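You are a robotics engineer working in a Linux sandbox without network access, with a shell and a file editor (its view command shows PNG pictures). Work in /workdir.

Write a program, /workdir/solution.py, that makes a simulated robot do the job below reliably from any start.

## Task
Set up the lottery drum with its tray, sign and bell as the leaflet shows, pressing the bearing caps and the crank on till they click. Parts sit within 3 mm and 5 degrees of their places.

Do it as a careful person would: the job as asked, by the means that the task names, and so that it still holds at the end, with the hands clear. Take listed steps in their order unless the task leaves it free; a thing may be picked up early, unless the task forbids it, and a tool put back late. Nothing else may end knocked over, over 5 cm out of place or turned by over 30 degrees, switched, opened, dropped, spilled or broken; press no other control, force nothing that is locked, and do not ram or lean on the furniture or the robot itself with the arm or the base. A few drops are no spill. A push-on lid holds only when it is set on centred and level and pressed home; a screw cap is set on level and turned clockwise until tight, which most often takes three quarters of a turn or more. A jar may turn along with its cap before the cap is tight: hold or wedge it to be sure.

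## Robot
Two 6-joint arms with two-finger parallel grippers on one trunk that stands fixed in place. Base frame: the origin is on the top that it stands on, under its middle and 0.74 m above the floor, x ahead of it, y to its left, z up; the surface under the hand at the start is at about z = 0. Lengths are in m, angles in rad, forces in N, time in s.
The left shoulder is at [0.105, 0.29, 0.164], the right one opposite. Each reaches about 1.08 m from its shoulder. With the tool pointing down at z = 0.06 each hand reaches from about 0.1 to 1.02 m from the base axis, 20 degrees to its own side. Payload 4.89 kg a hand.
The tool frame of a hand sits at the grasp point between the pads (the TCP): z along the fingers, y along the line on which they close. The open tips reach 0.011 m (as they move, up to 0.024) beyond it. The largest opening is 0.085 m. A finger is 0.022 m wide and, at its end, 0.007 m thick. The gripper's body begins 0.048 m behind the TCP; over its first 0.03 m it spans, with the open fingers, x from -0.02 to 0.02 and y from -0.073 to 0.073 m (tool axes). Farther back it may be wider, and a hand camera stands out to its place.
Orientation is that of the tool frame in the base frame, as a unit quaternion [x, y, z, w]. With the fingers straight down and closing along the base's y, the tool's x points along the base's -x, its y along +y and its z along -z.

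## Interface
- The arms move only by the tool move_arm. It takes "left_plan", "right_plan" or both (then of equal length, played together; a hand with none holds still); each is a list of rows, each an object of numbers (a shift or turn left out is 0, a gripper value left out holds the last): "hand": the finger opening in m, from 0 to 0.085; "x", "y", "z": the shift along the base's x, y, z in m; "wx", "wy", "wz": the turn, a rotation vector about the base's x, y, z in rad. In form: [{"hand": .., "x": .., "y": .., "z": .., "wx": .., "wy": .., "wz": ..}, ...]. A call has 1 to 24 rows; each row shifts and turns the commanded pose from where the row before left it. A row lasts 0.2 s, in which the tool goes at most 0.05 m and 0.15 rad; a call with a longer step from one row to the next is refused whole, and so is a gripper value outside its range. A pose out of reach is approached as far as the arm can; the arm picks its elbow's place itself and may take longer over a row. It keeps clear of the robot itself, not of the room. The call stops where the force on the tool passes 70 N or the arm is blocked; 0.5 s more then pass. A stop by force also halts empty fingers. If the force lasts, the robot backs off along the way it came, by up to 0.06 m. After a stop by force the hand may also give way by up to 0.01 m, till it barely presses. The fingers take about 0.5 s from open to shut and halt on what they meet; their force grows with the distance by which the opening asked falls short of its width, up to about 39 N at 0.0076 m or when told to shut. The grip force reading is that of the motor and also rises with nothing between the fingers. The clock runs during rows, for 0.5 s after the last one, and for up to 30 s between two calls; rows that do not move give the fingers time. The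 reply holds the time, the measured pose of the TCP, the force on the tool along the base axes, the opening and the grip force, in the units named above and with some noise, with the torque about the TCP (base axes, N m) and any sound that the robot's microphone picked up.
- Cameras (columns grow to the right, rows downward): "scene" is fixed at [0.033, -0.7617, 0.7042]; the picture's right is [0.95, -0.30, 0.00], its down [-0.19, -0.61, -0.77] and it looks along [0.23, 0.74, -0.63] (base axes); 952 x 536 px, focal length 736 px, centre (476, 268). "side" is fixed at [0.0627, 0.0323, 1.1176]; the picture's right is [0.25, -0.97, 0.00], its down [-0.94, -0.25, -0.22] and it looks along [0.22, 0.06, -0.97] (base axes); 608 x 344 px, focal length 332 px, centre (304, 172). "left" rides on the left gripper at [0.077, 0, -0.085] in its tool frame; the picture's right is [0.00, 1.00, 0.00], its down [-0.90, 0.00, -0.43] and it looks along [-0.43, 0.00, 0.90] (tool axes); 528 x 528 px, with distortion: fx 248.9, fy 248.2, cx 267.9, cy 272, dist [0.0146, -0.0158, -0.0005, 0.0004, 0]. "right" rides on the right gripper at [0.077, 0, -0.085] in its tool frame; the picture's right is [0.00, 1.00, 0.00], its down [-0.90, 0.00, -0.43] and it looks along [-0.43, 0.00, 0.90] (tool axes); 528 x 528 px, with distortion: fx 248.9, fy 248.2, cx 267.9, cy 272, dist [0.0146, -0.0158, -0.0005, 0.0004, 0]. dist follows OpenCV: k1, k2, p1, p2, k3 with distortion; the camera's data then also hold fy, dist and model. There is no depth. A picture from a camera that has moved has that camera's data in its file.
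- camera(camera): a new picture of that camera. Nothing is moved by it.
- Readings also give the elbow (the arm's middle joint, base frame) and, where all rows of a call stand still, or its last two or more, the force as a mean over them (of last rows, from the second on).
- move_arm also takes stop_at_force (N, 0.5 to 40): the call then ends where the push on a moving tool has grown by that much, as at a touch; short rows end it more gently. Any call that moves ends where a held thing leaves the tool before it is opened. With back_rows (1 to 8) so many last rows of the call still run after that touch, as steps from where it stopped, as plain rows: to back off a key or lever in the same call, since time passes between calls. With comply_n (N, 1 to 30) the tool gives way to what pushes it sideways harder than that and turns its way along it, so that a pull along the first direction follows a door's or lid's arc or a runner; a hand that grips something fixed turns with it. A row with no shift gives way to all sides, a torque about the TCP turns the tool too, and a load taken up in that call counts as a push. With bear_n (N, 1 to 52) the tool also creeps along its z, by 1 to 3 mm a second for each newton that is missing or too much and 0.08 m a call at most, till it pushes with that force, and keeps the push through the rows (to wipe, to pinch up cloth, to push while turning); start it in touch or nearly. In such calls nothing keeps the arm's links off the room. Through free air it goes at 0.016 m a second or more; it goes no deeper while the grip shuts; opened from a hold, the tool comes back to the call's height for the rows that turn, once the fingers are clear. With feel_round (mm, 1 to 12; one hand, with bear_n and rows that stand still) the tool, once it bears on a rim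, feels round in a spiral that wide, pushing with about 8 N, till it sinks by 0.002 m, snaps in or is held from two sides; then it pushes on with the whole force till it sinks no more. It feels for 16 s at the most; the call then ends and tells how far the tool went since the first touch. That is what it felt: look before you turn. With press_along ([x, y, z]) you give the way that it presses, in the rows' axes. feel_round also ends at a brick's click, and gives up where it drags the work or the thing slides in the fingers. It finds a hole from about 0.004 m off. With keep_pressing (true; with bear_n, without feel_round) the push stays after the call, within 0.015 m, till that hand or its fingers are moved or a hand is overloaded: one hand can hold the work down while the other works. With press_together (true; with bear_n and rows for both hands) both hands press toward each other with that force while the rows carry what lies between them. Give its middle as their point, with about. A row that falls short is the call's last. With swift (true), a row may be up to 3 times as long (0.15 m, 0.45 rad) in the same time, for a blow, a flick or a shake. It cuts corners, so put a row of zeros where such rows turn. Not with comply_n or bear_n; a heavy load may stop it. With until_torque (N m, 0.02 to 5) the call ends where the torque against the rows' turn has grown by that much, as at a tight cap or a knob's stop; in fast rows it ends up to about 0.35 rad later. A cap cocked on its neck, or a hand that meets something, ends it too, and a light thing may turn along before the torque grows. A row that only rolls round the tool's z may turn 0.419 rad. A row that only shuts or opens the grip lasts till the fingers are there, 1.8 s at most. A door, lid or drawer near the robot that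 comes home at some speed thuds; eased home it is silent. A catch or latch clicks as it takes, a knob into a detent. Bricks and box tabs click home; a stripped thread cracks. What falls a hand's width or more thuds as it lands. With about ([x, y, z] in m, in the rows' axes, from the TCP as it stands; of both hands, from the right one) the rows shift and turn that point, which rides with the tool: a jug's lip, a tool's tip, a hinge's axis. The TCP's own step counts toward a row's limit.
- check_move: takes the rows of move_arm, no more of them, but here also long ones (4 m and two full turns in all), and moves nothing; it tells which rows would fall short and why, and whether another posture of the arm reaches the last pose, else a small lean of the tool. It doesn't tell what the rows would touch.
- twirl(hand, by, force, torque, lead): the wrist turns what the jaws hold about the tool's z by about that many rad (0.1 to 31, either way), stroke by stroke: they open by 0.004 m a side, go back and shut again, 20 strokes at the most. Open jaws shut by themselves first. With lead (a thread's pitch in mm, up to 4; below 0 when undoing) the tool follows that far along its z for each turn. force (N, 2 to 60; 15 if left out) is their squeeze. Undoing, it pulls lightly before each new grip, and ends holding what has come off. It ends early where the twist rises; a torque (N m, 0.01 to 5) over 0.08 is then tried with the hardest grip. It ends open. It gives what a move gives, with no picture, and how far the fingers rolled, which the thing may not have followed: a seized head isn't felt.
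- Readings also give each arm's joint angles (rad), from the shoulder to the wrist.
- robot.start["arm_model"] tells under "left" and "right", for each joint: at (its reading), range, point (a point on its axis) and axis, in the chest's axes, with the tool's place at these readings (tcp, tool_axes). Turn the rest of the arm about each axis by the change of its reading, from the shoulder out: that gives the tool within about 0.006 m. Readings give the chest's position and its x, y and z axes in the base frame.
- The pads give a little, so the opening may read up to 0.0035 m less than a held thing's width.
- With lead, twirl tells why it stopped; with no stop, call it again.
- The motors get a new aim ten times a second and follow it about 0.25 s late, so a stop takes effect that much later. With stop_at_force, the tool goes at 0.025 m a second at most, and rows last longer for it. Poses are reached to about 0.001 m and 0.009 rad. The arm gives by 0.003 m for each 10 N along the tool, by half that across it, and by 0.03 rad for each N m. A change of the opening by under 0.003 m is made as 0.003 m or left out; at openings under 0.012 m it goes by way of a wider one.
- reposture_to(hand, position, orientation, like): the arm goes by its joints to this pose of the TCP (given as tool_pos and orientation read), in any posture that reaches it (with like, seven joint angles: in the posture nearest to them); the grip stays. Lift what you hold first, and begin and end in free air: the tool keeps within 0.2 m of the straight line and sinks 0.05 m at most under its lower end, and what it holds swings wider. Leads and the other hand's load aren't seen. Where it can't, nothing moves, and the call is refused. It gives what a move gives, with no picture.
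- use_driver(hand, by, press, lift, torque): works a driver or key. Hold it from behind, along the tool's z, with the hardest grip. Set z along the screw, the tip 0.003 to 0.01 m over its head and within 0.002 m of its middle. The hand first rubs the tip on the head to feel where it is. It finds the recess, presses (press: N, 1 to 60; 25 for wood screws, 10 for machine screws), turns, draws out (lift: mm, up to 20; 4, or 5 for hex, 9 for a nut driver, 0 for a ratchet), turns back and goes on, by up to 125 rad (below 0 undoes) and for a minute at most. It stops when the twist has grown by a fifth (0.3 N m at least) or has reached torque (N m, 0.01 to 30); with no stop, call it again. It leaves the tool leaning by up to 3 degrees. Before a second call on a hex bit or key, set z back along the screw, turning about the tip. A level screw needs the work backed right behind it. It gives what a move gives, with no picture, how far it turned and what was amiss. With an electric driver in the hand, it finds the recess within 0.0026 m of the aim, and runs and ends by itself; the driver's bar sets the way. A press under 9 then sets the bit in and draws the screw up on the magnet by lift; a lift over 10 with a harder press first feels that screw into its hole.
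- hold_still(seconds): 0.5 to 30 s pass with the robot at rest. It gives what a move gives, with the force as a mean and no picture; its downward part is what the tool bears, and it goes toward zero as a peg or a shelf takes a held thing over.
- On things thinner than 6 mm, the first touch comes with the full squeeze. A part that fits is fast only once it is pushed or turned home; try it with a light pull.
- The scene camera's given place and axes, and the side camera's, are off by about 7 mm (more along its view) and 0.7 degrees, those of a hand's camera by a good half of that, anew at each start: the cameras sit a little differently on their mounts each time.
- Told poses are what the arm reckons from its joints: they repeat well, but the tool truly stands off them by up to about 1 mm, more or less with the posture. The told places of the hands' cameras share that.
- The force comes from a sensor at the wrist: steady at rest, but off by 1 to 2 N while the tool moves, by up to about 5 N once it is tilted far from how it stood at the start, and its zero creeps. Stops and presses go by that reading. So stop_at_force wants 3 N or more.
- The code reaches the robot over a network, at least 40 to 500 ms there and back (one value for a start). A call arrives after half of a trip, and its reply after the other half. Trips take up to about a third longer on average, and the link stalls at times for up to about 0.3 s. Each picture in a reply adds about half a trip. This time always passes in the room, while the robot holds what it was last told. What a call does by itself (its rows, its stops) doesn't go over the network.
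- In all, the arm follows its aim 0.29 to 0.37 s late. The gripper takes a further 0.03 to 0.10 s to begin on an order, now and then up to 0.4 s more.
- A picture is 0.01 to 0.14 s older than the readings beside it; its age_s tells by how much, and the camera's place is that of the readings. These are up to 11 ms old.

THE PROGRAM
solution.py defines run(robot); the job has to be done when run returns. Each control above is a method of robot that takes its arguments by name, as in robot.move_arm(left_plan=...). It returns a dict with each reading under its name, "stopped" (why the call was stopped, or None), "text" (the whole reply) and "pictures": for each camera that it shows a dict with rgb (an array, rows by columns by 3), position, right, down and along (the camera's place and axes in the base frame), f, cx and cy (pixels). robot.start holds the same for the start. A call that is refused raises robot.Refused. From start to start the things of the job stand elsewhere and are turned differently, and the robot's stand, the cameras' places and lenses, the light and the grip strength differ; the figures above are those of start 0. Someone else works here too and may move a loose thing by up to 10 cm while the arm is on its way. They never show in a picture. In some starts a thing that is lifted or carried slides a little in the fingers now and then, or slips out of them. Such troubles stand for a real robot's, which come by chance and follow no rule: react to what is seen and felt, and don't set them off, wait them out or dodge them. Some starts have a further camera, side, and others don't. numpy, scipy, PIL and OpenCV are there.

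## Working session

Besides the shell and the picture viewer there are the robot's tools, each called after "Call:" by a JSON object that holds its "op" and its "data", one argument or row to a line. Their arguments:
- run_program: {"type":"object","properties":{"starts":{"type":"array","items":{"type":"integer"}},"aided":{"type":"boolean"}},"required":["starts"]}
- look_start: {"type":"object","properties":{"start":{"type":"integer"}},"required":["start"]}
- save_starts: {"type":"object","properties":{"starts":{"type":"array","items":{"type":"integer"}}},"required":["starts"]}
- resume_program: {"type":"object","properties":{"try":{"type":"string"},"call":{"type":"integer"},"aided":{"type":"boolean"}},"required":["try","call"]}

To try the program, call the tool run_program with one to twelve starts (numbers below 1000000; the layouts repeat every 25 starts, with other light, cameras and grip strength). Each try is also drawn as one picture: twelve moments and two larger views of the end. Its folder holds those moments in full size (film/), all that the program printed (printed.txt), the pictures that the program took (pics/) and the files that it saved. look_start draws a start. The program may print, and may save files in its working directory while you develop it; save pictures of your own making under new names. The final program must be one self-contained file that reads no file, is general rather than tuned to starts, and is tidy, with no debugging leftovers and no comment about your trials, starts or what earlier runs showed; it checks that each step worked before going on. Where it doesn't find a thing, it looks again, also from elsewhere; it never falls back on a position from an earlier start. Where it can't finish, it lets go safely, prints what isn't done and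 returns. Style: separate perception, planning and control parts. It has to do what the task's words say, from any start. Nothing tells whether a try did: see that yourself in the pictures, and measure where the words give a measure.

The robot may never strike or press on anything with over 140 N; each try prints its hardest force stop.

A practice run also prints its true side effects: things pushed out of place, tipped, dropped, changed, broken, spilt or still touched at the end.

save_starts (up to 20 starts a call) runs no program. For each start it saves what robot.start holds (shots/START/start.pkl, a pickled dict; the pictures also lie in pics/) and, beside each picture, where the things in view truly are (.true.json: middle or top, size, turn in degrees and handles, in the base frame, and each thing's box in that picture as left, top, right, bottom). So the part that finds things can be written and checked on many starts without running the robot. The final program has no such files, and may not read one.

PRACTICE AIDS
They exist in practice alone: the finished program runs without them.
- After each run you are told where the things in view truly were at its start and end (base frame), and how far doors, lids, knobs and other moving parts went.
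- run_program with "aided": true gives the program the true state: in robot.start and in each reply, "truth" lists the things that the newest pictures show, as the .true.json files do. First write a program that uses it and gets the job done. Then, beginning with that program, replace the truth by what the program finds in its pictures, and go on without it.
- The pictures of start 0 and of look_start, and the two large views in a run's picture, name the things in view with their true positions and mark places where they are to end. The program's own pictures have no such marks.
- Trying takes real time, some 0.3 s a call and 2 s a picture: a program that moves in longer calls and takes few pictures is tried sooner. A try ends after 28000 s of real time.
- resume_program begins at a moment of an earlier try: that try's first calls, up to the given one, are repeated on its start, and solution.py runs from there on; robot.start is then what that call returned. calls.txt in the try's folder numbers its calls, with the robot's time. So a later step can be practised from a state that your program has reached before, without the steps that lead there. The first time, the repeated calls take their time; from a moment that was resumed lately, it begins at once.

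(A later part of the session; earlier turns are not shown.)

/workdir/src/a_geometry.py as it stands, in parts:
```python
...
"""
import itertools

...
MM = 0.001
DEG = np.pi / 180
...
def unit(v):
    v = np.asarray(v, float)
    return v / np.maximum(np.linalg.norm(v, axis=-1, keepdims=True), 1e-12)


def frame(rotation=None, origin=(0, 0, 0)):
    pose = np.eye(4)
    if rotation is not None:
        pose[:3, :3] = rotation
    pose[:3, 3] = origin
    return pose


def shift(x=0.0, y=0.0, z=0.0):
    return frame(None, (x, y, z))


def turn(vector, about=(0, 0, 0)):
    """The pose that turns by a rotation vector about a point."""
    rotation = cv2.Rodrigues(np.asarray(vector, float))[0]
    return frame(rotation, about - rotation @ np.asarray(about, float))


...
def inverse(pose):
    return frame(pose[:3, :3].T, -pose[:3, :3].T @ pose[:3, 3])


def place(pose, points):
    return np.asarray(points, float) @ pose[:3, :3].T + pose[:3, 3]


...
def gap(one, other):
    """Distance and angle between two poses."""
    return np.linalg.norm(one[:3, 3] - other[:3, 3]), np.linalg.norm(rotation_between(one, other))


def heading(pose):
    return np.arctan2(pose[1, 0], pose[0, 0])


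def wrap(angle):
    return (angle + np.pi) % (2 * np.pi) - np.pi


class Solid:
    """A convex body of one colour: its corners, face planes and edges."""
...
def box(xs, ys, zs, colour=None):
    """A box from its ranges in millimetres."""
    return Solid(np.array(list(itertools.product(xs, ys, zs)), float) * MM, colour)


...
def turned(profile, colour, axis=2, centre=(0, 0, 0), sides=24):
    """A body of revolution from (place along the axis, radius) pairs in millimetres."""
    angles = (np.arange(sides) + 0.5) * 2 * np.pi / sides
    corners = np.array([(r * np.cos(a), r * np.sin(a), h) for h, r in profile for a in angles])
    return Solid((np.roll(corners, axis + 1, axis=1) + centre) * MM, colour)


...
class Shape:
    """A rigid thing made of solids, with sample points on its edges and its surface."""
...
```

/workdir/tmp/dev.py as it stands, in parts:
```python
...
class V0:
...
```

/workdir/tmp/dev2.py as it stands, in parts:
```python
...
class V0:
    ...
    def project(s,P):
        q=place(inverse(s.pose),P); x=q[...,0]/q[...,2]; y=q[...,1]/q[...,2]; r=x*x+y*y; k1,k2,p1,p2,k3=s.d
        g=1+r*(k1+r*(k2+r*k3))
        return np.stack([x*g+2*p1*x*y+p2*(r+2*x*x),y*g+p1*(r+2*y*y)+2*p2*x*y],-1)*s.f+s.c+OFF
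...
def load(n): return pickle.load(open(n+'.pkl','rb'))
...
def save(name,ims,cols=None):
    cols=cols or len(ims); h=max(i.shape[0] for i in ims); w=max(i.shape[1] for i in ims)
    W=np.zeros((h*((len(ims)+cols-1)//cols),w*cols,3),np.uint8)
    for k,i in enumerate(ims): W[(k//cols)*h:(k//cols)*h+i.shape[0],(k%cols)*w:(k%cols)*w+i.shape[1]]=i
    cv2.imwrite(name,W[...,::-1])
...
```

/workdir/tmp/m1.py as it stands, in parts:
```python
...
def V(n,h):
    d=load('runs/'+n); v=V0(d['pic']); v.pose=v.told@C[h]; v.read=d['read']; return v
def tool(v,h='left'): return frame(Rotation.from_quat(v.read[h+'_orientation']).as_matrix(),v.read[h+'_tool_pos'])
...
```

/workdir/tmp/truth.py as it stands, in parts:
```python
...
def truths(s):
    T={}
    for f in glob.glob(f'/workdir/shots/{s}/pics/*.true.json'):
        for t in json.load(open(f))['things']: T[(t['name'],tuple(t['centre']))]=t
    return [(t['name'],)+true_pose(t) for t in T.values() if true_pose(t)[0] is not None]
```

```bash
cd /workdir && cat src/b_parts.py && cat tmp/dev.py tmp/truth.py tmp/col.py tmp/explib2.py
```

```text
# =============================================================================
# The kit: shapes in millimetres.  The base's x runs along the axle to the crank.
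# =============================================================================

BASE_TOP = 22.0
POST_X, AXLE_Y, AXLE_Z = 39.0, 35.0, 118.0
POST_HEIGHT = 116.0
SIGN_AT, TRAY_AT, BELL_AT = (-88.0, 40.0), (0.0, -74.0), (-86.0, -70.0)
RACK_TOP, RACK_PITCH = 24.0, 55.0
CRANK_THROW = 46.0


def _octagon(apothem, x):
    radius = apothem / np.cos(22.5 * DEG)
    return [(x, radius * np.cos(a), radius * np.sin(a)) for a in (22.5 + 45 * np.arange(8)) * DEG]


def _moved(shape, pose):
    return [Solid(place(pose, solid.corners), solid.colour) for solid in shape.solids]


def _on_leaflet(corners, colour, proud=0.2):
    """A patch of print, given along and up the leaning sheet."""
    sheet = shift(-96.5 * MM, 0, 2 * MM) @ turn(30 * DEG * Y)
    return Solid(place(sheet, np.array([(x, -u, v) for u, v in corners for x in (-proud, 3.0)]) * MM), colour)


BASE = Shape(
    [box((-125, 125), (-110, 110), (0, BASE_TOP), "brown"),
     turned([(BASE_TOP, 17.5), (26, 17), (31, 13)], "black", centre=(*BELL_AT, 0))],
    rectangle(-POST_X, AXLE_Y, 13, 41, BASE_TOP) + rectangle(POST_X, AXLE_Y, 13, 41, BASE_TOP)
    + rectangle(*SIGN_AT, 51, 7, BASE_TOP) + rectangle(*TRAY_AT, 72, 52, BASE_TOP), spacing=4 * MM)
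POST = Shape(
    [plate([(-34, 0), (34, 0), (15, 91), (-15, 91)], 12, "wood"),
     plate([(-20, -16), (20, -16), (20, 0), (-20, 0)], 12, "wood")]
    + [plate([(5.5 * s, 91), (15 * s, 91), (15 * s, 114.5), (13.5 * s, POST_HEIGHT), (7.5 * s, POST_HEIGHT),
              (5.5 * s, 113)], 12, "wood") for s in (-1, 1)])
SIGN = Shape(
    [plate([(-25, -14), (25, -14), (25, 81), (20, 86), (-20, 86), (-25, 81)], 6, "card")],
    [edge for s in (-1, 1) for edge in outline([(-22, 3 * s, 5), (22, 3 * s, 5), (22, 3 * s, 79), (-22, 3 * s, 79)], s * Y)])
RACK = Shape([box((-42.5, 42.5), (-80, 80), (0, RACK_TOP), "rack")], spacing=4 * MM)
RACK_PLACES = {"post 1": shift(0, -RACK_PITCH * MM, RACK_TOP * MM), "post 2": shift(0, 0, RACK_TOP * MM),
               "sign": shift(0, RACK_PITCH * MM, RACK_TOP * MM)}
FULL_RACK = Shape(RACK.solids + _moved(POST, RACK_PLACES["post 1"]) + _moved(POST, RACK_PLACES["post 2"])
                  + _moved(SIGN, RACK_PLACES["sign"]), spacing=4 * MM)
TRAY = Shape([box((-35, 35), (-25, 25), (0, 20), "red")], rectangle(0, 0, 64, 44, 20))
DRUM = Shape(
    [Solid(np.array(_octagon(69.3, -27) + _octagon(69.3, 27)) * MM, "wood"),
     Solid(np.array(_octagon(63.5, -27.1) + _octagon(63.5, 27.1)) * MM, "red"),
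     box((-18, 18), (-20, 20), (60, 69.5), "gold"),
     turned([(-32, 9), (32, 9)], "gold", axis=0),
     turned([(-48, 5), (64.5, 5), (66, 3.7)], "steel", axis=0)], spacing=3.5 * MM)
CAP = Shape([box((-18.5, 18.5), (-9.5, 9.5), (0, 22), "black")], spacing=2 * MM)
CRANK = Shape(
    [turned([(0, 11), (24, 11)], "black", axis=0),
     box((18, 24), (-6.5, 6.5), (-CRANK_THROW - 6, 0), "black"),
     turned([(24, 7.5), (29, 10.5), (52, 10.5), (56, 8)], "red", axis=0, centre=(0, 0, -CRANK_THROW))], spacing=2 * MM)
BELL = Shape(
    [turned([(0, 24.5), (2, 24), (10, 19.5)], "gold"),
     turned([(10, 19.5), (32, 16), (37, 13), (40, 7)], "gold"),
     turned([(40, 4.5), (80, 8), (90, 7.5), (96, 5)], "handle")])
LEAFLET = Shape(
    [_on_leaflet([(-210, 0), (210, 0), (210, 303), (-210, 303)], "white", 0.0),
     _on_leaflet([(-198, 216), (-141, 194), (-106, 221), (-163, 243)], "brown"),
     _on_leaflet([(-146, 35), (-90, 13), (-56, 42), (-112, 50)], "brown"),
     _on_leaflet([(63, 13), (91, 13), (91, 81), (63, 81)], "brown"),
     _on_leaflet([(113, 13), (141, 13), (141, 81), (113, 81)], "brown"),
     _on_leaflet([(29, 226), (56, 214), (72, 233), (42, 243)], "red")], spacing=8 * MM)

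import sys,pickle,glob,json,time
import numpy as np
np.set_printoptions(precision=2,suppress=True,linewidth=170)
exec(open('/workdir/src/a_geometry.py').read())
class V0:
    def __init__(s,p):
        s.rgb=p['rgb']; s.told=frame(Rotation.from_matrix(np.c_[p['right'],p['down'],p['along']]).as_matrix(),p['position']); s.pose=s.told.copy()
        s.f=np.array([p['f'],p.get('fy',p['f'])]); s.c=np.array([p['cx'],p['cy']]); s.d=np.array(p.get('dist',np.zeros(5)))
    def project(s,P):
        q=place(inverse(s.pose),P); x=q[...,0]/q[...,2]; y=q[...,1]/q[...,2]; r=x*x+y*y; k1,k2,p1,p2,k3=s.d
        g=1+r*(k1+r*(k2+r*k3))
        return np.stack([x*g+2*p1*x*y+p2*(r+2*x*x),y*g+p1*(r+2*y*y)+2*p2*x*y],-1)*s.f+s.c+OFF
OFF=np.zeros(2)
def load(n): return pickle.load(open(n+'.pkl','rb'))
def rect(v,T,xr,yr,res=0.15,grid=10,gain=1.0):
    xs=np.arange(xr[0],xr[1],res); ys=np.arange(yr[1],yr[0],-res)
    P=np.stack(np.broadcast_arrays(xs[None,:],ys[:,None],0.0),-1)*MM
    uv=v.project(place(T,P)).astype(np.float32)
    im=cv2.remap(v.rgb,uv[...,0],uv[...,1],cv2.INTER_CUBIC)
    im=(255*np.clip(im/255.*gain,0,1)**0.7).astype(np.uint8)
    o=im.copy()
    for g in np.arange(np.ceil(xr[0]/grid)*grid,xr[1],grid):
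        i=int(round((g-xr[0])/res)); cv2.line(o,(i,0),(i,len(ys)),(0,255,255),1); cv2.putText(im,str(int(g)),(i-8,12),0,0.4,(0,0,255),1); cv2.putText(o,str(int(g)),(i-8,12),0,0.4,(0,0,255),1)
    for g in np.arange(np.ceil(yr[0]/grid)*grid,yr[1],grid):
        i=int(round((yr[1]-g)/res)); cv2.line(o,(0,i),(len(xs),i),(0,255,255),1); cv2.putText(im,str(int(g)),(0,i+4),0,0.4,(0,0,255),1); cv2.putText(o,str(int(g)),(0,i+4),0,0.4,(0,0,255),1)
    return cv2.addWeighted(im,0.7,o,0.3,0)
def save(name,ims,cols=None):
    cols=cols or len(ims); h=max(i.shape[0] for i in ims); w=max(i.shape[1] for i in ims)
    W=np.zeros((h*((len(ims)+cols-1)//cols),w*cols,3),np.uint8)
    for k,i in enumerate(ims): W[(k//cols)*h:(k//cols)*h+i.shape[0],(k%cols)*w:(k%cols)*w+i.shape[1]]=i
    cv2.imwrite(name,W[...,::-1])
def peaks(v,uv,n,L=6):
    im=cv2.GaussianBlur(v.rgb.astype(np.float32),(0,0),0.6); im=np.sqrt(im+4)
    s=np.arange(-L,L+.01,0.25); t=np.stack([-n[:,1],n[:,0]],1); pr=0
    for k in(-1,0,1):
        g=(uv[:,None]+k*t[:,None]+s[None,:,None]*n[:,None]).astype(np.float32); pr=pr+cv2.remap(im,g[...,0],g[...,1],cv2.INTER_CUBIC)/3
    d=np.linalg.norm(pr[:,4:]-pr[:,:-4],axis=2); s=s[2:-2]
    i=np.clip((d*np.exp(-s**2/(2*(L*.7)**2))).argmax(1),1,len(s)-2); r=np.arange(len(i))
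    for _ in range(3): i=np.clip(i+(d[r,i+1]>d[r,i])-(d[r,i-1]>d[r,i]).astype(int),1,len(s)-2)
    a,b,c=d[r,i-1],d[r,i],d[r,i+1]
    return s[i]+0.25*np.clip(0.5*(a-c)/np.minimum(a-2*b+c,-1e-6),-1,1),b
def fingermask(v,uv):
    x,y=uv[:,0],uv[:,1]
    return (x>8)&(x<520)&(y>8)&((y<305)|((np.abs(x-266)<75)&(y<390)))
def true_pose(t):
    """pose of my model from a truth entry of a part at rest at the start"""
    c=np.array(t['centre']); a=t['yaw']*DEG; n=t['name']; G=shift(c[0],c[1],0)
    if n=='lottery drum base': return BASE,G@turn(Z*a)
    if n=='drum post': return POST,G@turn(Z*a)@shift(0,0,.024)
    if n=='prize sign': return SIGN,G@turn(Z*a)@shift(0,0,.024)
    if n=='post rack': return RACK,G@turn(Z*(a+np.pi/2))
    if n=='ball tray': return TRAY,G@turn(Z*a)
    if n=='bearing cap': return CAP,G@turn(Z*a)
    if n=='hand bell': return BELL,G
    if n=='lottery drum': return DRUM,G@turn(Z*(a+np.pi))@shift(-.009,0,.0693)
    if n=='drum crank': return CRANK,G@turn(Z*(a+np.pi/2))@shift(-.028,.0228,.011)@turn(-X*np.pi/2)
    if n=='lottery drum leaflet': return LEAFLET,G@turn(Z*(a+np.pi/2))
    return None,None
def truths(s):
    T={}
    for f in glob.glob(f'/workdir/shots/{s}/pics/*.true.json'):
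        for t in json.load(open(f))['things']: T[(t['name'],tuple(t['centre']))]=t
    return [(t['name'],)+true_pose(t) for t in T.values() if true_pose(t)[0] is not None]
exec(open('/workdir/tmp/dev.py').read()); exec(open('src/b_parts.py').read()); exec(open('tmp/truth.py').read())
import collections
def features(rgb):
    lin=cv2.GaussianBlur((rgb.astype(np.float32)/255)**2.2,(0,0),0.8)
    sm=lin[::4,::4].reshape(-1,3)+1e-4; lg=np.log(sm); ch=np.c_[lg[:,0]-lg[:,1],lg[:,2]-lg[:,1]]
    br=lg[:,1]>np.percentile(lg[:,1],55); m=np.zeros(2)
    for r in(0.6,0.4,0.2,0.15):
        k=br&(np.linalg.norm(ch-m,axis=1)<r); m=np.median(ch[k],axis=0)
    white=np.median(sm[k],axis=0)
    q=(lin/white)**(1/2.2)+0.04
    s=q.sum(2)
    return np.dstack([(q[...,0]-q[...,1])/s,(q[...,1]-q[...,2])/s,np.log(s/3)]),white
S=collections.defaultdict(list)
for s in range(12):
    r=pickle.load(open(f'shots/{s}/start.pkl','rb')); T=truths(s)
    for cam in('left','right'):
        v=V0(r['pictures'][cam]); F,w=features(v.rgb); eye=v.pose[:3,3]; out=[]
        for n,sh,P in T:
            p=place(P,sh.skin); ok=((sh.skin_normals@P[:3,:3].T)*unit(eye-p)).sum(1)>0.3
            for _,s2,P2 in T: ok&=~s2.hides(place(inverse(P2),p+0.0005*sh.skin_normals@P[:3,:3].T),place(inverse(P2),eye))
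            q=place(inverse(v.pose),p); uv=v.project(p); ok&=fingermask(v,uv)&(q[:,2]>0.05)&(np.hypot(q[:,0],q[:,1])<1.4*q[:,2])
            for c in set(sh.skin_colours[ok]):
                k=ok&(sh.skin_colours==c)
                if k.sum()>10: S[(c,n)].append(np.median(F[uv[k,1].astype(int),uv[k,0].astype(int)],axis=0))
        print(s,cam,w,end='; ')
print()
np.set_printoptions(precision=3)
for k in sorted(S): a=np.array(S[k]); print(*k,len(a),np.median(a,0),a.min(0),a.max(0))
class Y(X):
    def __init__(s,robot):
        X.__init__(s,robot); s.cmd={h:s.pose(h) for h in('left','right')}
    def go(s,h,p,R=None,hand=None,step=0.045,wait=0,quiet=False,**kw):
        p0,R0=s.cmd[h]
        if R is None: R=R0
        if p is None: p=p0
        p=np.array(p,float)
        d=p-p0; w=Rot.from_matrix(R@R0.T).as_rotvec()
        n=max(1,int(np.ceil(max(np.linalg.norm(d)/step,np.linalg.norm(w)/0.14))))
        row=dict(zip(['x','y','z','wx','wy','wz'],map(float,np.r_[d,w]/n)))
        if hand is not None: row['hand']=hand
        rows=[row]*n+[{'x':0.0}]*wait
        s.cmd[h]=(p,R)
        for i in range(0,len(rows),24):
            s.last=s.r.move_arm(**{h+'_plan':rows[i:i+24]},**kw)
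            if s.last['stopped']: print('STOP',s.last['stopped']); s.cmd[h]=s.pose(h); break
        p1,R1=s.pose(h)
        if not quiet: print('go',h,np.round(p,4),'err',np.round((p1-p)*1000,1),np.round(np.degrees(Rot.from_matrix(R1@R.T).as_rotvec()),2),'F',s.last[h+'_wrist_force'],s.last[h+'_moment'],'w',s.last[h+'_width'],s.last[h+'_gripper_force'],s.last['clock'],[k+str(v) for k,v in s.last.items() if not k.startswith(('left','right','chest')) and k not in('stopped','text','clock','truth','pictures')])
        return s.last
    def by(s,h,d,**kw): return s.go(h,s.cmd[h][0]+np.array(d),**kw)
```

View /workdir/start0/pics/000_scene.png

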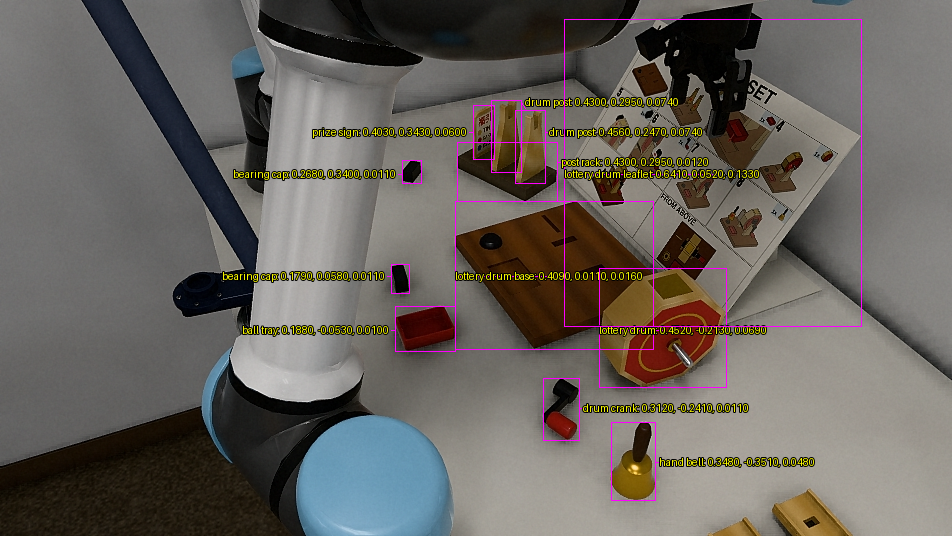

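View /workdir/tmp/l0.png

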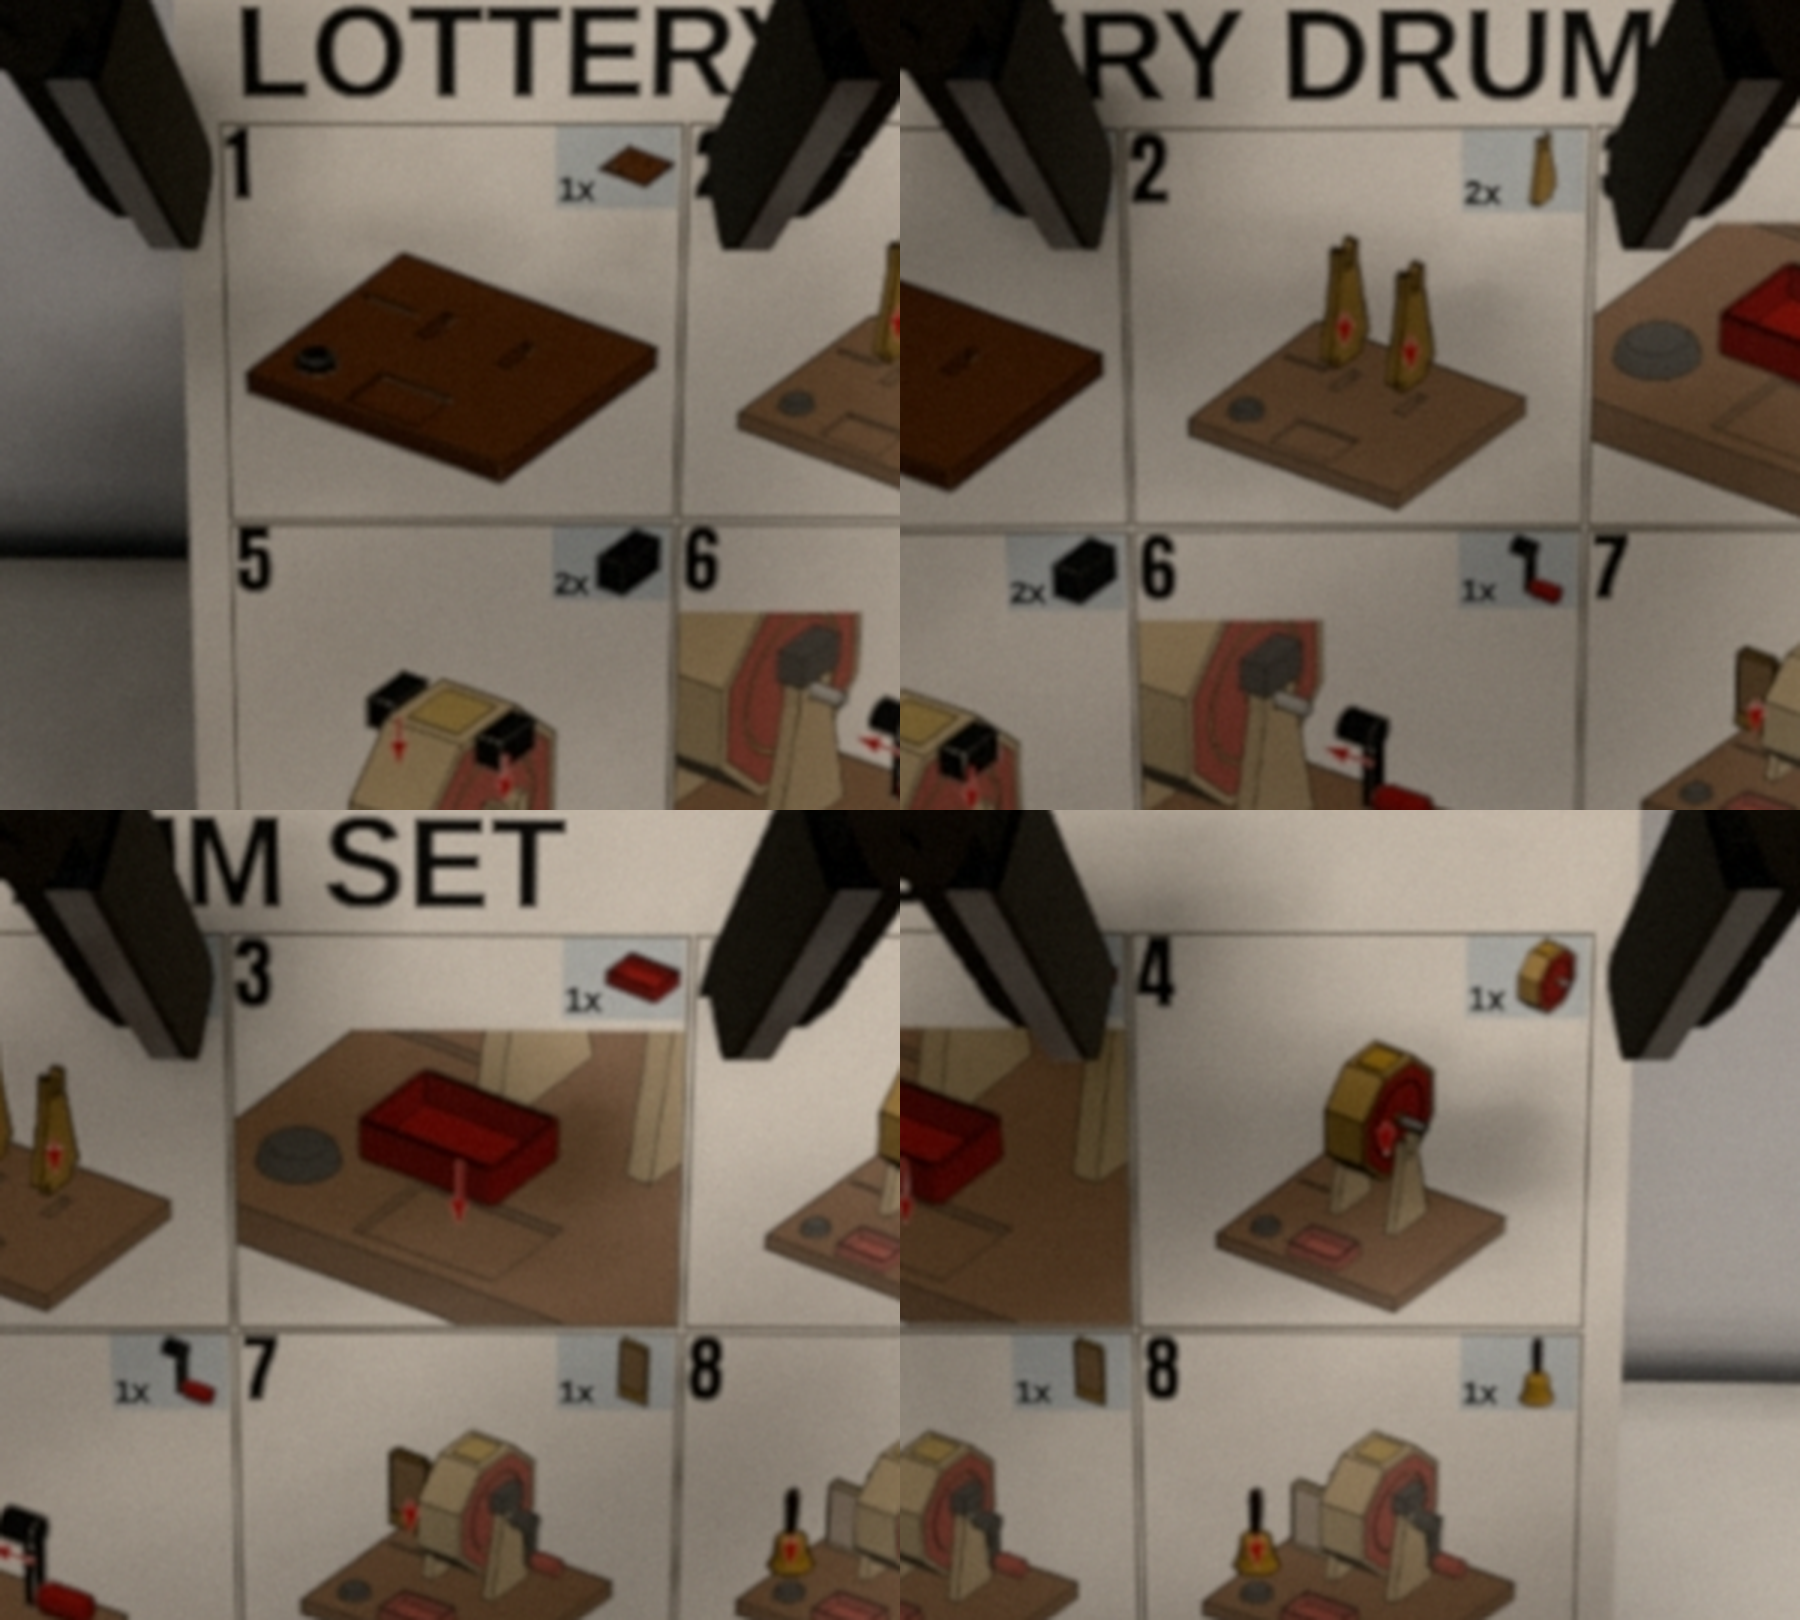

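```bash
cd /workdir && cat solution.py | head -80; ls runs/005_start0 runs/005_start0/film; cat runs/005_start0/calls.txt | head; python -c "
import pickle
r=pickle.load(open('shots/0/start.pkl','rb'))
for k,v in r.items():
    if k not in('pictures','text'): print(k,str(v)[:1800])
print({k:{a:(b if a!='rgb' else b.shape) for a,b in v.items()} for k,v in r['pictures'].items()})
"
```

```text
import numpy as np, json, pickle, time
from scipy.spatial.transform import Rotation as Rot
from PIL import Image
def Rz(a): return Rot.from_rotvec([0,0,a]).as_matrix()
def Ry(a): return Rot.from_rotvec([0,a,0]).as_matrix()
def Rx(a): return Rot.from_rotvec([a,0,0]).as_matrix()
DOWN=np.diag([-1.,1,-1])
CAMP=np.array([0.077,0,-0.085]); CAMA=np.array([-0.4305,0,0.9026])
class X:
    def __init__(s,robot):
        s.r=robot; s.last=robot.start; s.n=0
    def pose(s,h):
        return np.array(s.last[h+'_tool_pos']), Rot.from_quat(s.last[h+'_orientation']).as_matrix()
    def go(s,h,p,R=None,hand=None,step=0.045,**kw):
        p0,R0=s.pose(h)
        if R is None: R=R0
        d=np.array(p)-p0; w=Rot.from_matrix(R@R0.T).as_rotvec()
        n=max(1,int(np.ceil(max(np.linalg.norm(d)/step,np.linalg.norm(w)/0.14))))
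        row=dict(zip(['x','y','z','wx','wy','wz'],map(float,np.r_[d,w]/n)))
        if hand is not None: row['hand']=hand
        while n>0:
            k=min(n,24); n-=k
            s.last=s.r.move_arm(**{h+'_plan':[row]*k},**kw)
            if s.last['stopped']: print('STOP',s.last['stopped']); break
        p1,R1=s.pose(h)
        print('go',h,np.round(p,4),'err',np.round((p1-p)*1000,1),np.round(np.degrees(Rot.from_matrix(R1@R.T).as_rotvec()),2),list(s.last.get('pictures',{})), s.last['clock'])
        return s.last
    def look(s,h,target,dist,yaw,tilt,name):
        # tilt: angle of the camera's axis from straight down
        R=Rz(yaw)@Ry(-(tilt-np.arcsin(0.4305)))@DOWN
        c=np.array(target)-dist*(R@CAMA)
        s.go(h,c-R@CAMP,R)
        return s.snap(h,name)
    def snap(s,h,name):
        r=s.r.camera(camera=h)
        p=r['pictures'][h]
        pickle.dump(dict(pic=p,truth=r.get('truth'),read={k:v for k,v in s.last.items() if k not in('pictures','truth')}),open(name+'.pkl','wb'))
        Image.fromarray(p['rgb']).save(name+'.png')
        return r
class Y(X):
    def __init__(s,robot):
        X.__init__(s,robot); s.cmd={h:s.pose(h) for h in('left','right')}
    def go(s,h,p,R=None,hand=None,step=0.045,wait=0,quiet=False,**kw):
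        p0,R0=s.cmd[h]
        if R is None: R=R0
        if p is None: p=p0
        p=np.array(p,float)
        d=p-p0; w=Rot.from_matrix(R@R0.T).as_rotvec()
        n=max(1,int(np.ceil(max(np.linalg.norm(d)/step,np.linalg.norm(w)/0.14))))
        row=dict(zip(['x','y','z','wx','wy','wz'],map(float,np.r_[d,w]/n)))
        if hand is not None: row['hand']=hand
        rows=[row]*n+[{'x':0.0}]*wait
        s.cmd[h]=(p,R)
        for i in range(0,len(rows),24):
            s.last=s.r.move_arm(**{h+'_plan':rows[i:i+24]},**kw)
            if s.last['stopped']: print('STOP',s.last['stopped']); s.cmd[h]=s.pose(h); break
        p1,R1=s.pose(h)
        if not quiet: print('go',h,np.round(p,4),'err',np.round((p1-p)*1000,1),np.round(np.degrees(Rot.from_matrix(R1@R.T).as_rotvec()),2),'F',s.last[h+'_wrist_force'],s.last[h+'_moment'],'w',s.last[h+'_width'],s.last[h+'_gripper_force'],s.last['clock'],[k+str(v) for k,v in s.last.items() if not k.startswith(('left','right','chest')) and k not in('stopped','text','clock','truth','pictures')])
        return s.last
    def by(s,h,d,**kw): return s.go(h,s.cmd[h][0]+np.array(d),**kw)
def run(robot):
    x=Y(robot); D=np.radians
    x.go('right',[0.38,-0.15,0.35])
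    L=np.array([0.33,0.25,0.27])
    x.go('left',L)
    for i in range(2): x.by('left',[0,0,0])
    for i in range(5): x.by('left',[0.0002,0,0])
    for i in range(4): x.by('left',[-0.0005,0,0])
    for i in range(4): x.by('left',[0,0.0005,0])
    for i in range(3): x.by('left',[0,-0.002,0],wait=2)
    for i in range(3): x.by('left',[0,0,0.01],wait=2)
    for i in range(3): x.go('left',None,Rz(0.002)@x.cmd['left'][1])
    x.go('left',L,DOWN)
    x.look('right',L+[0,0,0.09],0.26,D(90),D(90),'g_side85')
    x.go('left',L,Rz(D(-90))@DOWN); x.snap('right','g_back85'); x.snap('left','own85')
    for w in (0.06,0.037,0.022,0.012,0.0):
        x.go('left',None,hand=w); x.snap('right',f'g_back{int(w*1000)}'); x.snap('left',f'own{int(w*1000)}')
    x.go('left',L,Rz(D(90))@DOWN); x.snap('right','g_front0')
    x.go('left',L,DOWN); x.snap('right','g_side0')
    def pick(p,yaw,w,name,z,lift=0.25):
runs/005_start0:
calls.txt
cap_own.pkl
cap_own.png
cap_pre.pkl
cap_pre.png
cap_under.pkl
cap_under.png
cap_under2.pkl
cap_under2.png
dummy.pkl
dummy.png
film
film.png
g_back0.pkl
g_back0.png
g_back12.pkl
g_back12.png
g_back22.pkl
g_back22.png
g_back37.pkl
g_back37.png
g_back60.pkl
g_back60.png
g_back85.pkl
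g_back85.png
g_front0.pkl
g_front0.png
g_side0.pkl
g_side0.png
g_side85.pkl
g_side85.png
own0.pkl
own0.png
own12.pkl
own12.png
own22.pkl
own22.png
own37.pkl
own37.png
own60.pkl
own60.png
own85.pkl
own85.png
pics
post_edge.pkl
post_edge.png
post_edge2.pkl
post_edge2.png
post_face.pkl
post_face.png
post_face2.pkl
post_face2.png
post_own.pkl
post_own.png
post_pre.pkl
post_pre.png
printed.txt
sign_edge.pkl
sign_edge.png
sign_face.pkl
sign_face.png
sign_own.pkl
sign_own.png
sign_pre.pkl
sign_pre.png
solution.py

runs/005_start0/film:
00_0s.png
01_11s.png
02_30s.png
03_40s.png
04_52s.png
05_63s.png
06_82s.png
07_93s.png
08_106s.png
09_121s.png
10_141s.png
11_155s.png
1 2.1 s move_arm
2 4.3 s move_arm
3 5.4 s move_arm
4 6.6 s move_arm
5 7.7 s move_arm
6 8.9 s move_arm
7 10.1 s move_arm
8 11.3 s move_arm
9 12.5 s move_arm
10 13.6 s move_arm
stopped None
clock 0.0
left_tool_pos [0.5061, 0.432, 0.2668]
left_orientation [0.0, 1.0, 0.0, 0.0]
left_wrist_force [0.0, 0.0, 0.0]
left_moment [0.0, 0.0, 0.0]
left_width 0.0851
left_gripper_force 0.1
left_joint angles [-0.332, -0.14, 0.0, 1.906, 1.766, 1.571, -0.332]
left_elbow [0.0061, 0.394, 0.585]
right_tool_pos [0.5596, -0.0377, 0.2662]
right_orientation [0.0, 1.0, 0.0, 0.0]
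right_wrist_force [0.0, 0.0, 0.0]
right_moment [0.0, 0.0, 0.0]
right_width 0.0851
right_gripper_force 0.0
right_joint angles [0.438, 0.305, 0.0, 1.422, 1.726, 1.571, 0.438]
right_elbow [0.1721, -0.36, 0.5691]
chest position [-0.0002, -0.0001, 0.1639]
chest axes [[1.0, -0.0002, 0.0], [0.0002, 1.0, 0.0], [0.0, 0.0, 1.0]]
arm_model {'left': {'at': [-0.33214, -0.13963, 0.0, 1.90538, 1.76575, 1.5708, -0.33249], 'range': [[-2.96706, 2.96706], [-1.65806, 1.95477], [0.0, 0.0], [0.03491, 2.86234], [-1.15192, 4.76475], [-2.96706, 2.96706], [-3.05433, 3.05433]], 'point': [[0.06, 0.42, 0.0], [0.105, 0.2895, 0.0], [0.105, 0.2895, 0.0], [0.0064, 0.3941, 0.4209], [0.37, 0.5195, 0.3449], [0.4114, 0.3994, 0.3449], [0.5059, 0.432, 0.2449]], 'axis': [[0.0, 0.0, -1.0], [-0.326, 0.9454, 0.0], [0.0, 0.0, 0.0], [-0.326, 0.9454, 0.0], [0.326, -0.9454, 0.0], [0.9454, 0.326, -0.0001], [0.0, 0.0001, 1.0]], 'slides': [False, False, False, False, False, False, False], 'tcp': [0.5059, 0.432, 0.1029], 'tool_axes': [[-1.0, 0.0004, 0.0], [0.0004, 1.0, -0.0001], [0.0, -0.0001, -1.0]]}, 'right': {'at': [0.43843, 0.30491, 0.0, 1.42209, 1.72648, 1.5701, 0.43895], 'range': [[-2.96706, 2.96706], [-1.65806, 1.95477], [0.0, 0.0], [0.03491, 2.86234], [-1.15192, 4.76475], [-2.96706, 2.96706], [-3.05433, 3.05433]], 'point': [[0.06, -0.42, 0.0], [0.0014, -0.2951, 0.0], [0.0014, -0.2951, 0.0], [0.1725, -0.3595, 0.4054], [0.5231, -0.1951, 0.3445], [0.4692, -0.0801, 0.3445], [0.5597, -0.0376, 0.2444]], 'axis': [[0.0, 0.0, 1.0], [-0.4245, 0.9054, 0.0], [0.0, 0.0, 0.0], [-0.4245, 0.9054, 0.0], [0.4245, -0.9054, 0.0], [-0.9054, -0.4245, 0.0004], [-0.0007, 0.0004, -1.0]], 'slides': [False, False, False, False, False, False, False], 'tcp': [0.5596, -0.0376, 0.1024], 'tool_axes': [[-1.0, 0.0005, 0.0007], [0.0005, 1.0, 0.0004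], [-0.0007, 0.0004, -1.0]]}}
{'scene': {'position': array([ 0.033 , -0.7617,  0.7042]), 'right': array([ 0.9535, -0.3012,  0.    ]), 'down': array([-0.1912, -0.6053, -0.7727]), 'along': array([ 0.2328,  0.7368, -0.6348]), 'f': 736.3, 'cx': 476.0, 'cy': 268.0, 'age_s': 0.081, 'rgb': (536, 952, 3)}, 'right': {'position': array([ 0.4842, -0.0378,  0.3505]), 'right': array([8.e-04, 1.e+00, 2.e-04]), 'down': array([ 9.028e-01, -8.000e-04,  4.302e-01]), 'along': array([ 4.302e-01, -3.000e-04, -9.028e-01]), 'f': 248.9, 'cx': 267.9, 'cy': 272.0, 'fy': 248.2, 'dist': array([ 0.0146, -0.0158, -0.0005,  0.0004,  0.    ]), 'model': 'radial', 'age_s': 0.032, 'rgb': (528, 528, 3)}, 'left': {'position': array([0.4295, 0.4327, 0.3522]), 'right': array([ 4.e-04,  1.e+00, -3.e-04]), 'down': array([ 9.025e-01, -2.000e-04,  4.308e-01]), 'along': array([ 4.308e-01, -4.000e-04, -9.025e-01]), 'f': 248.9, 'cx': 267.9, 'cy': 272.0, 'fy': 248.2, 'dist': array([ 0.0146, -0.0158, -0.0005,  0.0004,  0.    ]), 'model': 'radial', 'age_s': 0.036, 'rgb': (528, 528, 3)}, 'side': {'position': array([0.0627, 0.0323, 1.1176]), 'right': array([ 0.2532, -0.9674,  0.    ]), 'down': array([-0.943 , -0.2468, -0.2232]), 'along': array([ 0.2159,  0.0565, -0.9748]), 'f': 331.7, 'cx': 304.0, 'cy': 172.0, 'age_s': 0.074, 'rgb': (344, 608, 3)}}
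```

```bash
cd /workdir && cat > src/c_robot.py <<'EOF'

# =============================================================================
# The robot: its joints, its links as balls and its gripper as solids
# =============================================================================

HANDS = ("left", "right")
OTHER = {"left": "right", "right": "left"}
MIRROR = {"left": np.array([1.0, -1.0, 1.0, 1.0]), "right": np.ones(4)}
ARM_FOOT = np.array([0.06, -0.42, 0.0])
SHOULDER_HEIGHT, UPPER_ARM, FOREARM, WRIST_LINK, TOOL_LENGTH = 0.164, 0.425, 0.3922, 0.1, 0.242
UPPER_ARM_SIDE, FOREARM_SIDE, WRIST_SIDE = 0.138, 0.007, 0.134
JOINT_LOW = np.array([-2.85, -1.55, 0.25, -1.05, 0.35, -2.92])
JOINT_HIGH = np.array([2.85, 1.85, 2.72, 4.65, 2.79, 2.92])
WIDEST = 0.085
DOWN = np.diag([-1.0, 1.0, -1.0, 1.0])
CAMERA = shift(0.077, 0, -0.085) @ turn(-25.5 * DEG * Y) @ turn(90 * DEG * Z)

# Balls along the arm: from which joint to which, how many, and their radius.
LINKS = ((0, 0, 1, 0.08), (0, 1, 4, 0.066), (1, 2, 3, 0.066), (2, 3, 9, 0.056), (3, 4, 3, 0.066),
         (4, 5, 10, 0.047), (5, 6, 4, 0.05), (6, 7, 3, 0.05), (7, 8, 3, 0.046))
LINK_OF_BALL = np.concatenate([[index] * count for index, (_, _, count, _) in enumerate(LINKS)])
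BALL_RADII = np.array([link[3] for link in LINKS])[LINK_OF_BALL]


def mirrored(hand, poses):
    return poses * MIRROR[hand] * MIRROR[hand][:, None]


def forward(hand, joints):
    """The tool's poses and the centres of the arm's balls for rows of joint angles."""
    pan, lift, bend, pitch, yaw, roll = np.atleast_2d(joints).T[:, :, None]
    ahead, aside = np.cos(pan) * X + np.sin(pan) * Y, np.cos(pan) * Y - np.sin(pan) * X

    def leaning(angle):
        return np.sin(angle) * ahead + np.cos(angle) * Z

    link = leaning(lift + bend + np.pi / 2 - pitch)
    along = np.cos(yaw) * aside + np.sin(yaw) * np.cross(aside, link)
    across = -np.cos(roll) * link - np.sin(roll) * np.cross(along, link)
    chain = np.cumsum(np.broadcast_arrays(
        ARM_FOOT, SHOULDER_HEIGHT * Z, UPPER_ARM_SIDE * aside, UPPER_ARM * leaning(lift),
        (FOREARM_SIDE - UPPER_ARM_SIDE) * aside, FOREARM * leaning(lift + bend),
        (WRIST_SIDE - FOREARM_SIDE) * aside, WRIST_LINK * link, 0.075 * along), axis=0)
    poses = np.tile(np.eye(4), (len(pan), 1, 1))
    poses[:, :3] = np.stack([across, np.cross(along, across), along, chain[7] + TOOL_LENGTH * along], axis=2)
    balls = [chain[a] + share * (chain[b] - chain[a]) for a, b, count, _ in LINKS for share in np.linspace(0, 1, count)]
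    return mirrored(hand, poses), np.stack(balls, axis=1) * MIRROR[hand][:3]


def joints_for(hand, pose):
    """The elbow-up joint angles for a pose of the tool, or None where it is out of reach."""
    pose = mirrored(hand, pose)
    along = pose[:3, 2]
    wrist = pose[:3, 3] - TOOL_LENGTH * along - ARM_FOOT - SHOULDER_HEIGHT * Z
    reach = np.hypot(*wrist[:2])
    if reach < WRIST_SIDE + 0.02:
        return None
    pan = np.arctan2(wrist[1], wrist[0]) - np.arcsin(WRIST_SIDE / reach)
    ahead, aside = np.array([np.cos(pan), np.sin(pan), 0]), np.array([-np.sin(pan), np.cos(pan), 0])
    link = unit(np.cross(along, aside))
    out, up = (wrist - WRIST_LINK * link) @ np.c_[ahead, Z]
    cosine = (out ** 2 + up ** 2 - UPPER_ARM ** 2 - FOREARM ** 2) / (2 * UPPER_ARM * FOREARM)
    if abs(cosine) > 1:
        return None
    bend = np.arccos(cosine)
    lift = np.arctan2(out, up) - np.arctan2(FOREARM * np.sin(bend), UPPER_ARM + FOREARM * cosine)
    pitch = 1.8 + wrap(lift + bend + np.pi / 2 - np.arctan2(link @ ahead, link[2]) - 1.8)
    roll = np.arctan2(-np.cross(along, link) @ pose[:3, 0], -link @ pose[:3, 0])
    joints = np.array([pan, lift, bend, pitch, np.arccos(np.clip(along @ aside, -1, 1)), roll])
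    return joints if np.all((joints > JOINT_LOW) & (joints < JOINT_HIGH)) else None


def fingertip(opening):
    """How far the fingertips reach beyond the TCP."""
    return 57.15 * MM * np.sqrt(1 - (opening / 2 / (57.15 * MM) - 0.1045) ** 2) - 32.6 * MM


@functools.lru_cache(maxsize=None)
def _gripper(opening):
    half, tip = opening / 2, fingertip(opening * MM) / MM
    widest = 61 + 12 * opening / 85
    pieces = (([(half, tip), (half + 7, tip), (half + 13, tip - 9), (half + 13, tip - 42), (half, tip - 42)], 11.2),
              ([(half + 2, tip - 38), (half + 14, tip - 38), (half + 31, tip - 44), (half + 31, tip - 58),
                (half + 2, tip - 58)], 16),
              ([(half + 2, tip - 48), (half + 31, tip - 48), (widest, -62), (widest, -92), (12, -92), (8, -75)], 20))
    solids = [Solid(np.array([(x, side * y, z) for y, z in points for x in (-depth, depth)]) * MM)
              for points, depth in pieces for side in (-1, 1)]
    solids += [box((-28, 28), (-40, 40), (-100, -48)), turned([(-170, 40), (-100, 40)], None, sides=12),
               box((-53, -28), (-18, 18), (-121, -83)), box((35, 99), (-18, 18), (-118, -82))]
    return Shape(solids, spacing=8 * MM)


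def gripper(opening):
    return _gripper(int(round(opening / MM)))


MAST = Shape(
    [turned([(0, 52), (52, 52)], None, sides=12), turned([(52, 25), (90, 25)], None, sides=12),
     box((-118, 77), (-42, 42), (86, 107)),
     Solid(np.array([(x + i, j, z) for x, z in ((0, 100), (-140, 1120)) for i in (-24, 24) for j in (-24, 24)]) * MM)],
    spacing=20 * MM)
EOF
sed -i 's/^import itertools$/import functools\nimport itertools/' src/a_geometry.py
cat tmp/m1.py
cat > tmp/t1.py <<'EOF'
exec(open('/workdir/tmp/dev.py').read()); exec(open('src/b_parts.py').read()); exec(open('src/c_robot.py').read()); exec(open('tmp/truth.py').read())
np.set_printoptions(precision=3)
for s in range(12):
    r=pickle.load(open(f'shots/{s}/start.pkl','rb'))
    for h in HANDS:
        q=np.delete(r[h+'_joint angles'],2); P=frame(Rotation.from_quat(r[h+'_orientation']).as_matrix(),r[h+'_tool_pos'])
        T,b=forward(h,q); j=joints_for(h,P)
        v=V0(r['pictures'][h]); 
        print(s,h,P[:3,3],np.round(np.array(gap(T[0],P))*1000,1),None if j is None else np.abs(j-q).max().round(4),np.round(np.array(gap(v.told,P@CAMERA))*1000,1),end=' | ')
    L=[t for t in truths(s) if 'leaflet' in t[0]]
    print(L[0][2][:2,3],round(heading(L[0][2])/DEG))
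print([round(fingertip(w*MM)/MM,1) for w in (85,70,54,37,0)],len(gripper(0.03).skin),len(gripper(0.03).edge_points))
EOF
python tmp/t1.py
```

```text
exec(open('/workdir/tmp/dev.py').read())
B,C=pickle.load(open('tmp/cal0_2.2.pkl','rb'))
def V(n,h):
    d=load('runs/'+n); v=V0(d['pic']); v.pose=v.told@C[h]; v.read=d['read']; return v
def tool(v,h='left'): return frame(Rotation.from_quat(v.read[h+'_orientation']).as_matrix(),v.read[h+'_tool_pos'])
XZ=frame(np.c_[X,-Z,Y]); YZ=frame(np.c_[Y,-Z,-X])
if __name__=='__main__':
    v=V('005_start0/g_side85',0); a=rect(v,tool(v)@XZ,(-70,110),(-40,200),0.35,gain=2)
    ims=[a]
    for w in(85,37,0):
        v=V(f'005_start0/g_back{w}',0); ims.append(rect(v,tool(v)@YZ,(-80,80),(-40,200),0.35,gain=2))
    save('tmp/a.png',ims)
    v=V('005_start0/post_face',0); a=rect(v,tool(v)@shift(0,0.006,0)@XZ,(-40,40),(-120,25),0.15,5)
    v=V('005_start0/post_edge2',0); b=rect(v,tool(v)@shift(-0.02,0,0)@YZ,(-25,25),(-120,25),0.15,5)
    v=V('005_start0/sign_face',0); c=rect(v,tool(v)@shift(0,0.003,0)@XZ,(-35,35),(-120,25),0.15,5)
    v=V('004_start0/post5',1); d=rect(v,shift(0.456,0.247,0)@turn(Z*29*DEG)@shift(0,-0.006,0)@frame(np.c_[X,Z,-Y]),(-40,40),(0,145),0.15,5)
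    save('tmp/b.png',[a,b,c,d])
0 left [0.506 0.432 0.267] [0.2 0.2] 0.0005 [0.9 0.6] | 0 right [ 0.56  -0.038  0.266] [0.4 1. ] 0.0017 [1.7 0.9] | [0.641 0.052] 6
1 left [0.399 0.394 0.341] [0.5 1.2] 0.0007 [1.1 1.1] | 1 right [0.473 0.041 0.298] [0.6 2.2] 0.0016 [1.5 1.9] | [0.59  0.031] 11
2 left [0.43  0.483 0.29 ] [1. 2.] 0.0015 [0.8 1.4] | 2 right [0.384 0.057 0.296] [0.3 0.2] 0.0007 [1.8 2.2] | [0.623 0.064] 10
3 left [0.343 0.444 0.303] [0.4 1. ] 0.0012 [0.9 2.4] | 3 right [0.384 0.057 0.288] [0.8 0.2] 0.0012 [1.5 2.2] | [0.563 0.047] 7
4 left [0.505 0.405 0.267] [1. 2.] 0.0015 [0.9 1.7] | 4 right [ 0.556 -0.078  0.291] [0.3 1.1] 0.001 [1.3 1.8] | [0.611 0.039] 7
5 left [0.314 0.786 0.255] [0.4 1. ] 0.0012 [1.2 1.4] | 5 right [0.383 0.064 0.295] [1.1 2. ] 0.0017 [1.7 1.5] | [0.637 0.197] -8
6 left [0.388 0.406 0.325] [0.7 2.5] 0.0025 [1.  1.5] | 6 right [0.475 0.017 0.331] [0.7 2.8] 0.0023 [1.6 0.5] | [0.595 0.001] -1
7 left [0.426 0.455 0.34 ] [0.2 2.7] 0.0015 [1.  1.2] | 7 right [ 0.653 -0.282  0.272] [0.4 2. ] 0.0012 [1.6 2.4] | [0.557 0.104] 9
8 left [0.496 0.573 0.287] [0.7 2.6] 0.0014 [1.  2.1] | 8 right [0.471 0.058 0.268] [0.5 2.3] 0.0011 [1.8 1. ] | [0.611 0.101] 8
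9 left [0.423 0.369 0.323] [0.4 0.2] 0.0011 [0.9 2. ] | 9 right [ 0.513 -0.282  0.273] [0.7 3. ] 0.0018 [1.6 3. ] | [ 0.619 -0.105] -6
10 left [0.339 0.447 0.248] [0.3 2.6] 0.0019 [1.2 2.1] | 10 right [ 0.513 -0.282  0.272] [0.4 2. ] 0.0015 [1.8 2.4] | [ 0.578 -0.029] 7
11 left [0.556 0.521 0.261] [0.2 0.2] 0.0005 [1.2 1. ] | 11 right [0.386 0.039 0.349] [0.8 2.8] 0.0022 [1.6 0.8] | [0.619 0.001] -2
[np.float64(11.4), np.float64(16.6), np.float64(20.5), np.float64(23.2), np.float64(24.2)] 488 452
```

```bash
cd /workdir && cat > tmp/t2.py <<'EOF'
__name__='x'
exec(open('/workdir/tmp/m1.py').read()); exec(open('src/b_parts.py').read()); exec(open('src/c_robot.py').read())
def draw(v,shape,P,k=2):
    im=cv2.resize((255*np.clip(v.rgb/255*1.6,0,1)**0.6).astype(np.uint8),None,fx=k,fy=k,interpolation=cv2.INTER_CUBIC)
    for s in shape.solids:
        for a,b,_,_ in s.edges:
            p=place(P,np.linspace(a,b,8)); q=place(inverse(v.pose),p); ok=(q[:,2]>0.01)&(np.hypot(q[:,0],q[:,1])<1.6*q[:,2])
            if ok.sum()>1: cv2.polylines(im,[np.round(((v.project(p[ok])+.5)*k-.5)*8).astype(np.int32)],False,(0,255,0),1,cv2.LINE_AA,3)
    return im
ims=[]
for n,h,w in(('g_back85',0,85),('g_back22',0,22),('g_side85',0,85),('own85',1,85),('own37',1,37),('own12',1,12)):
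    v=V('005_start0/'+n,h); im=draw(v,gripper(w*MM),tool(v))[::-1,::-1]
    ims.append(im[:640,200:850] if h else im[150:790,200:850])
save('tmp/a.png',ims,3)
EOF
python tmp/t2.py
```

```text
(no output)
```

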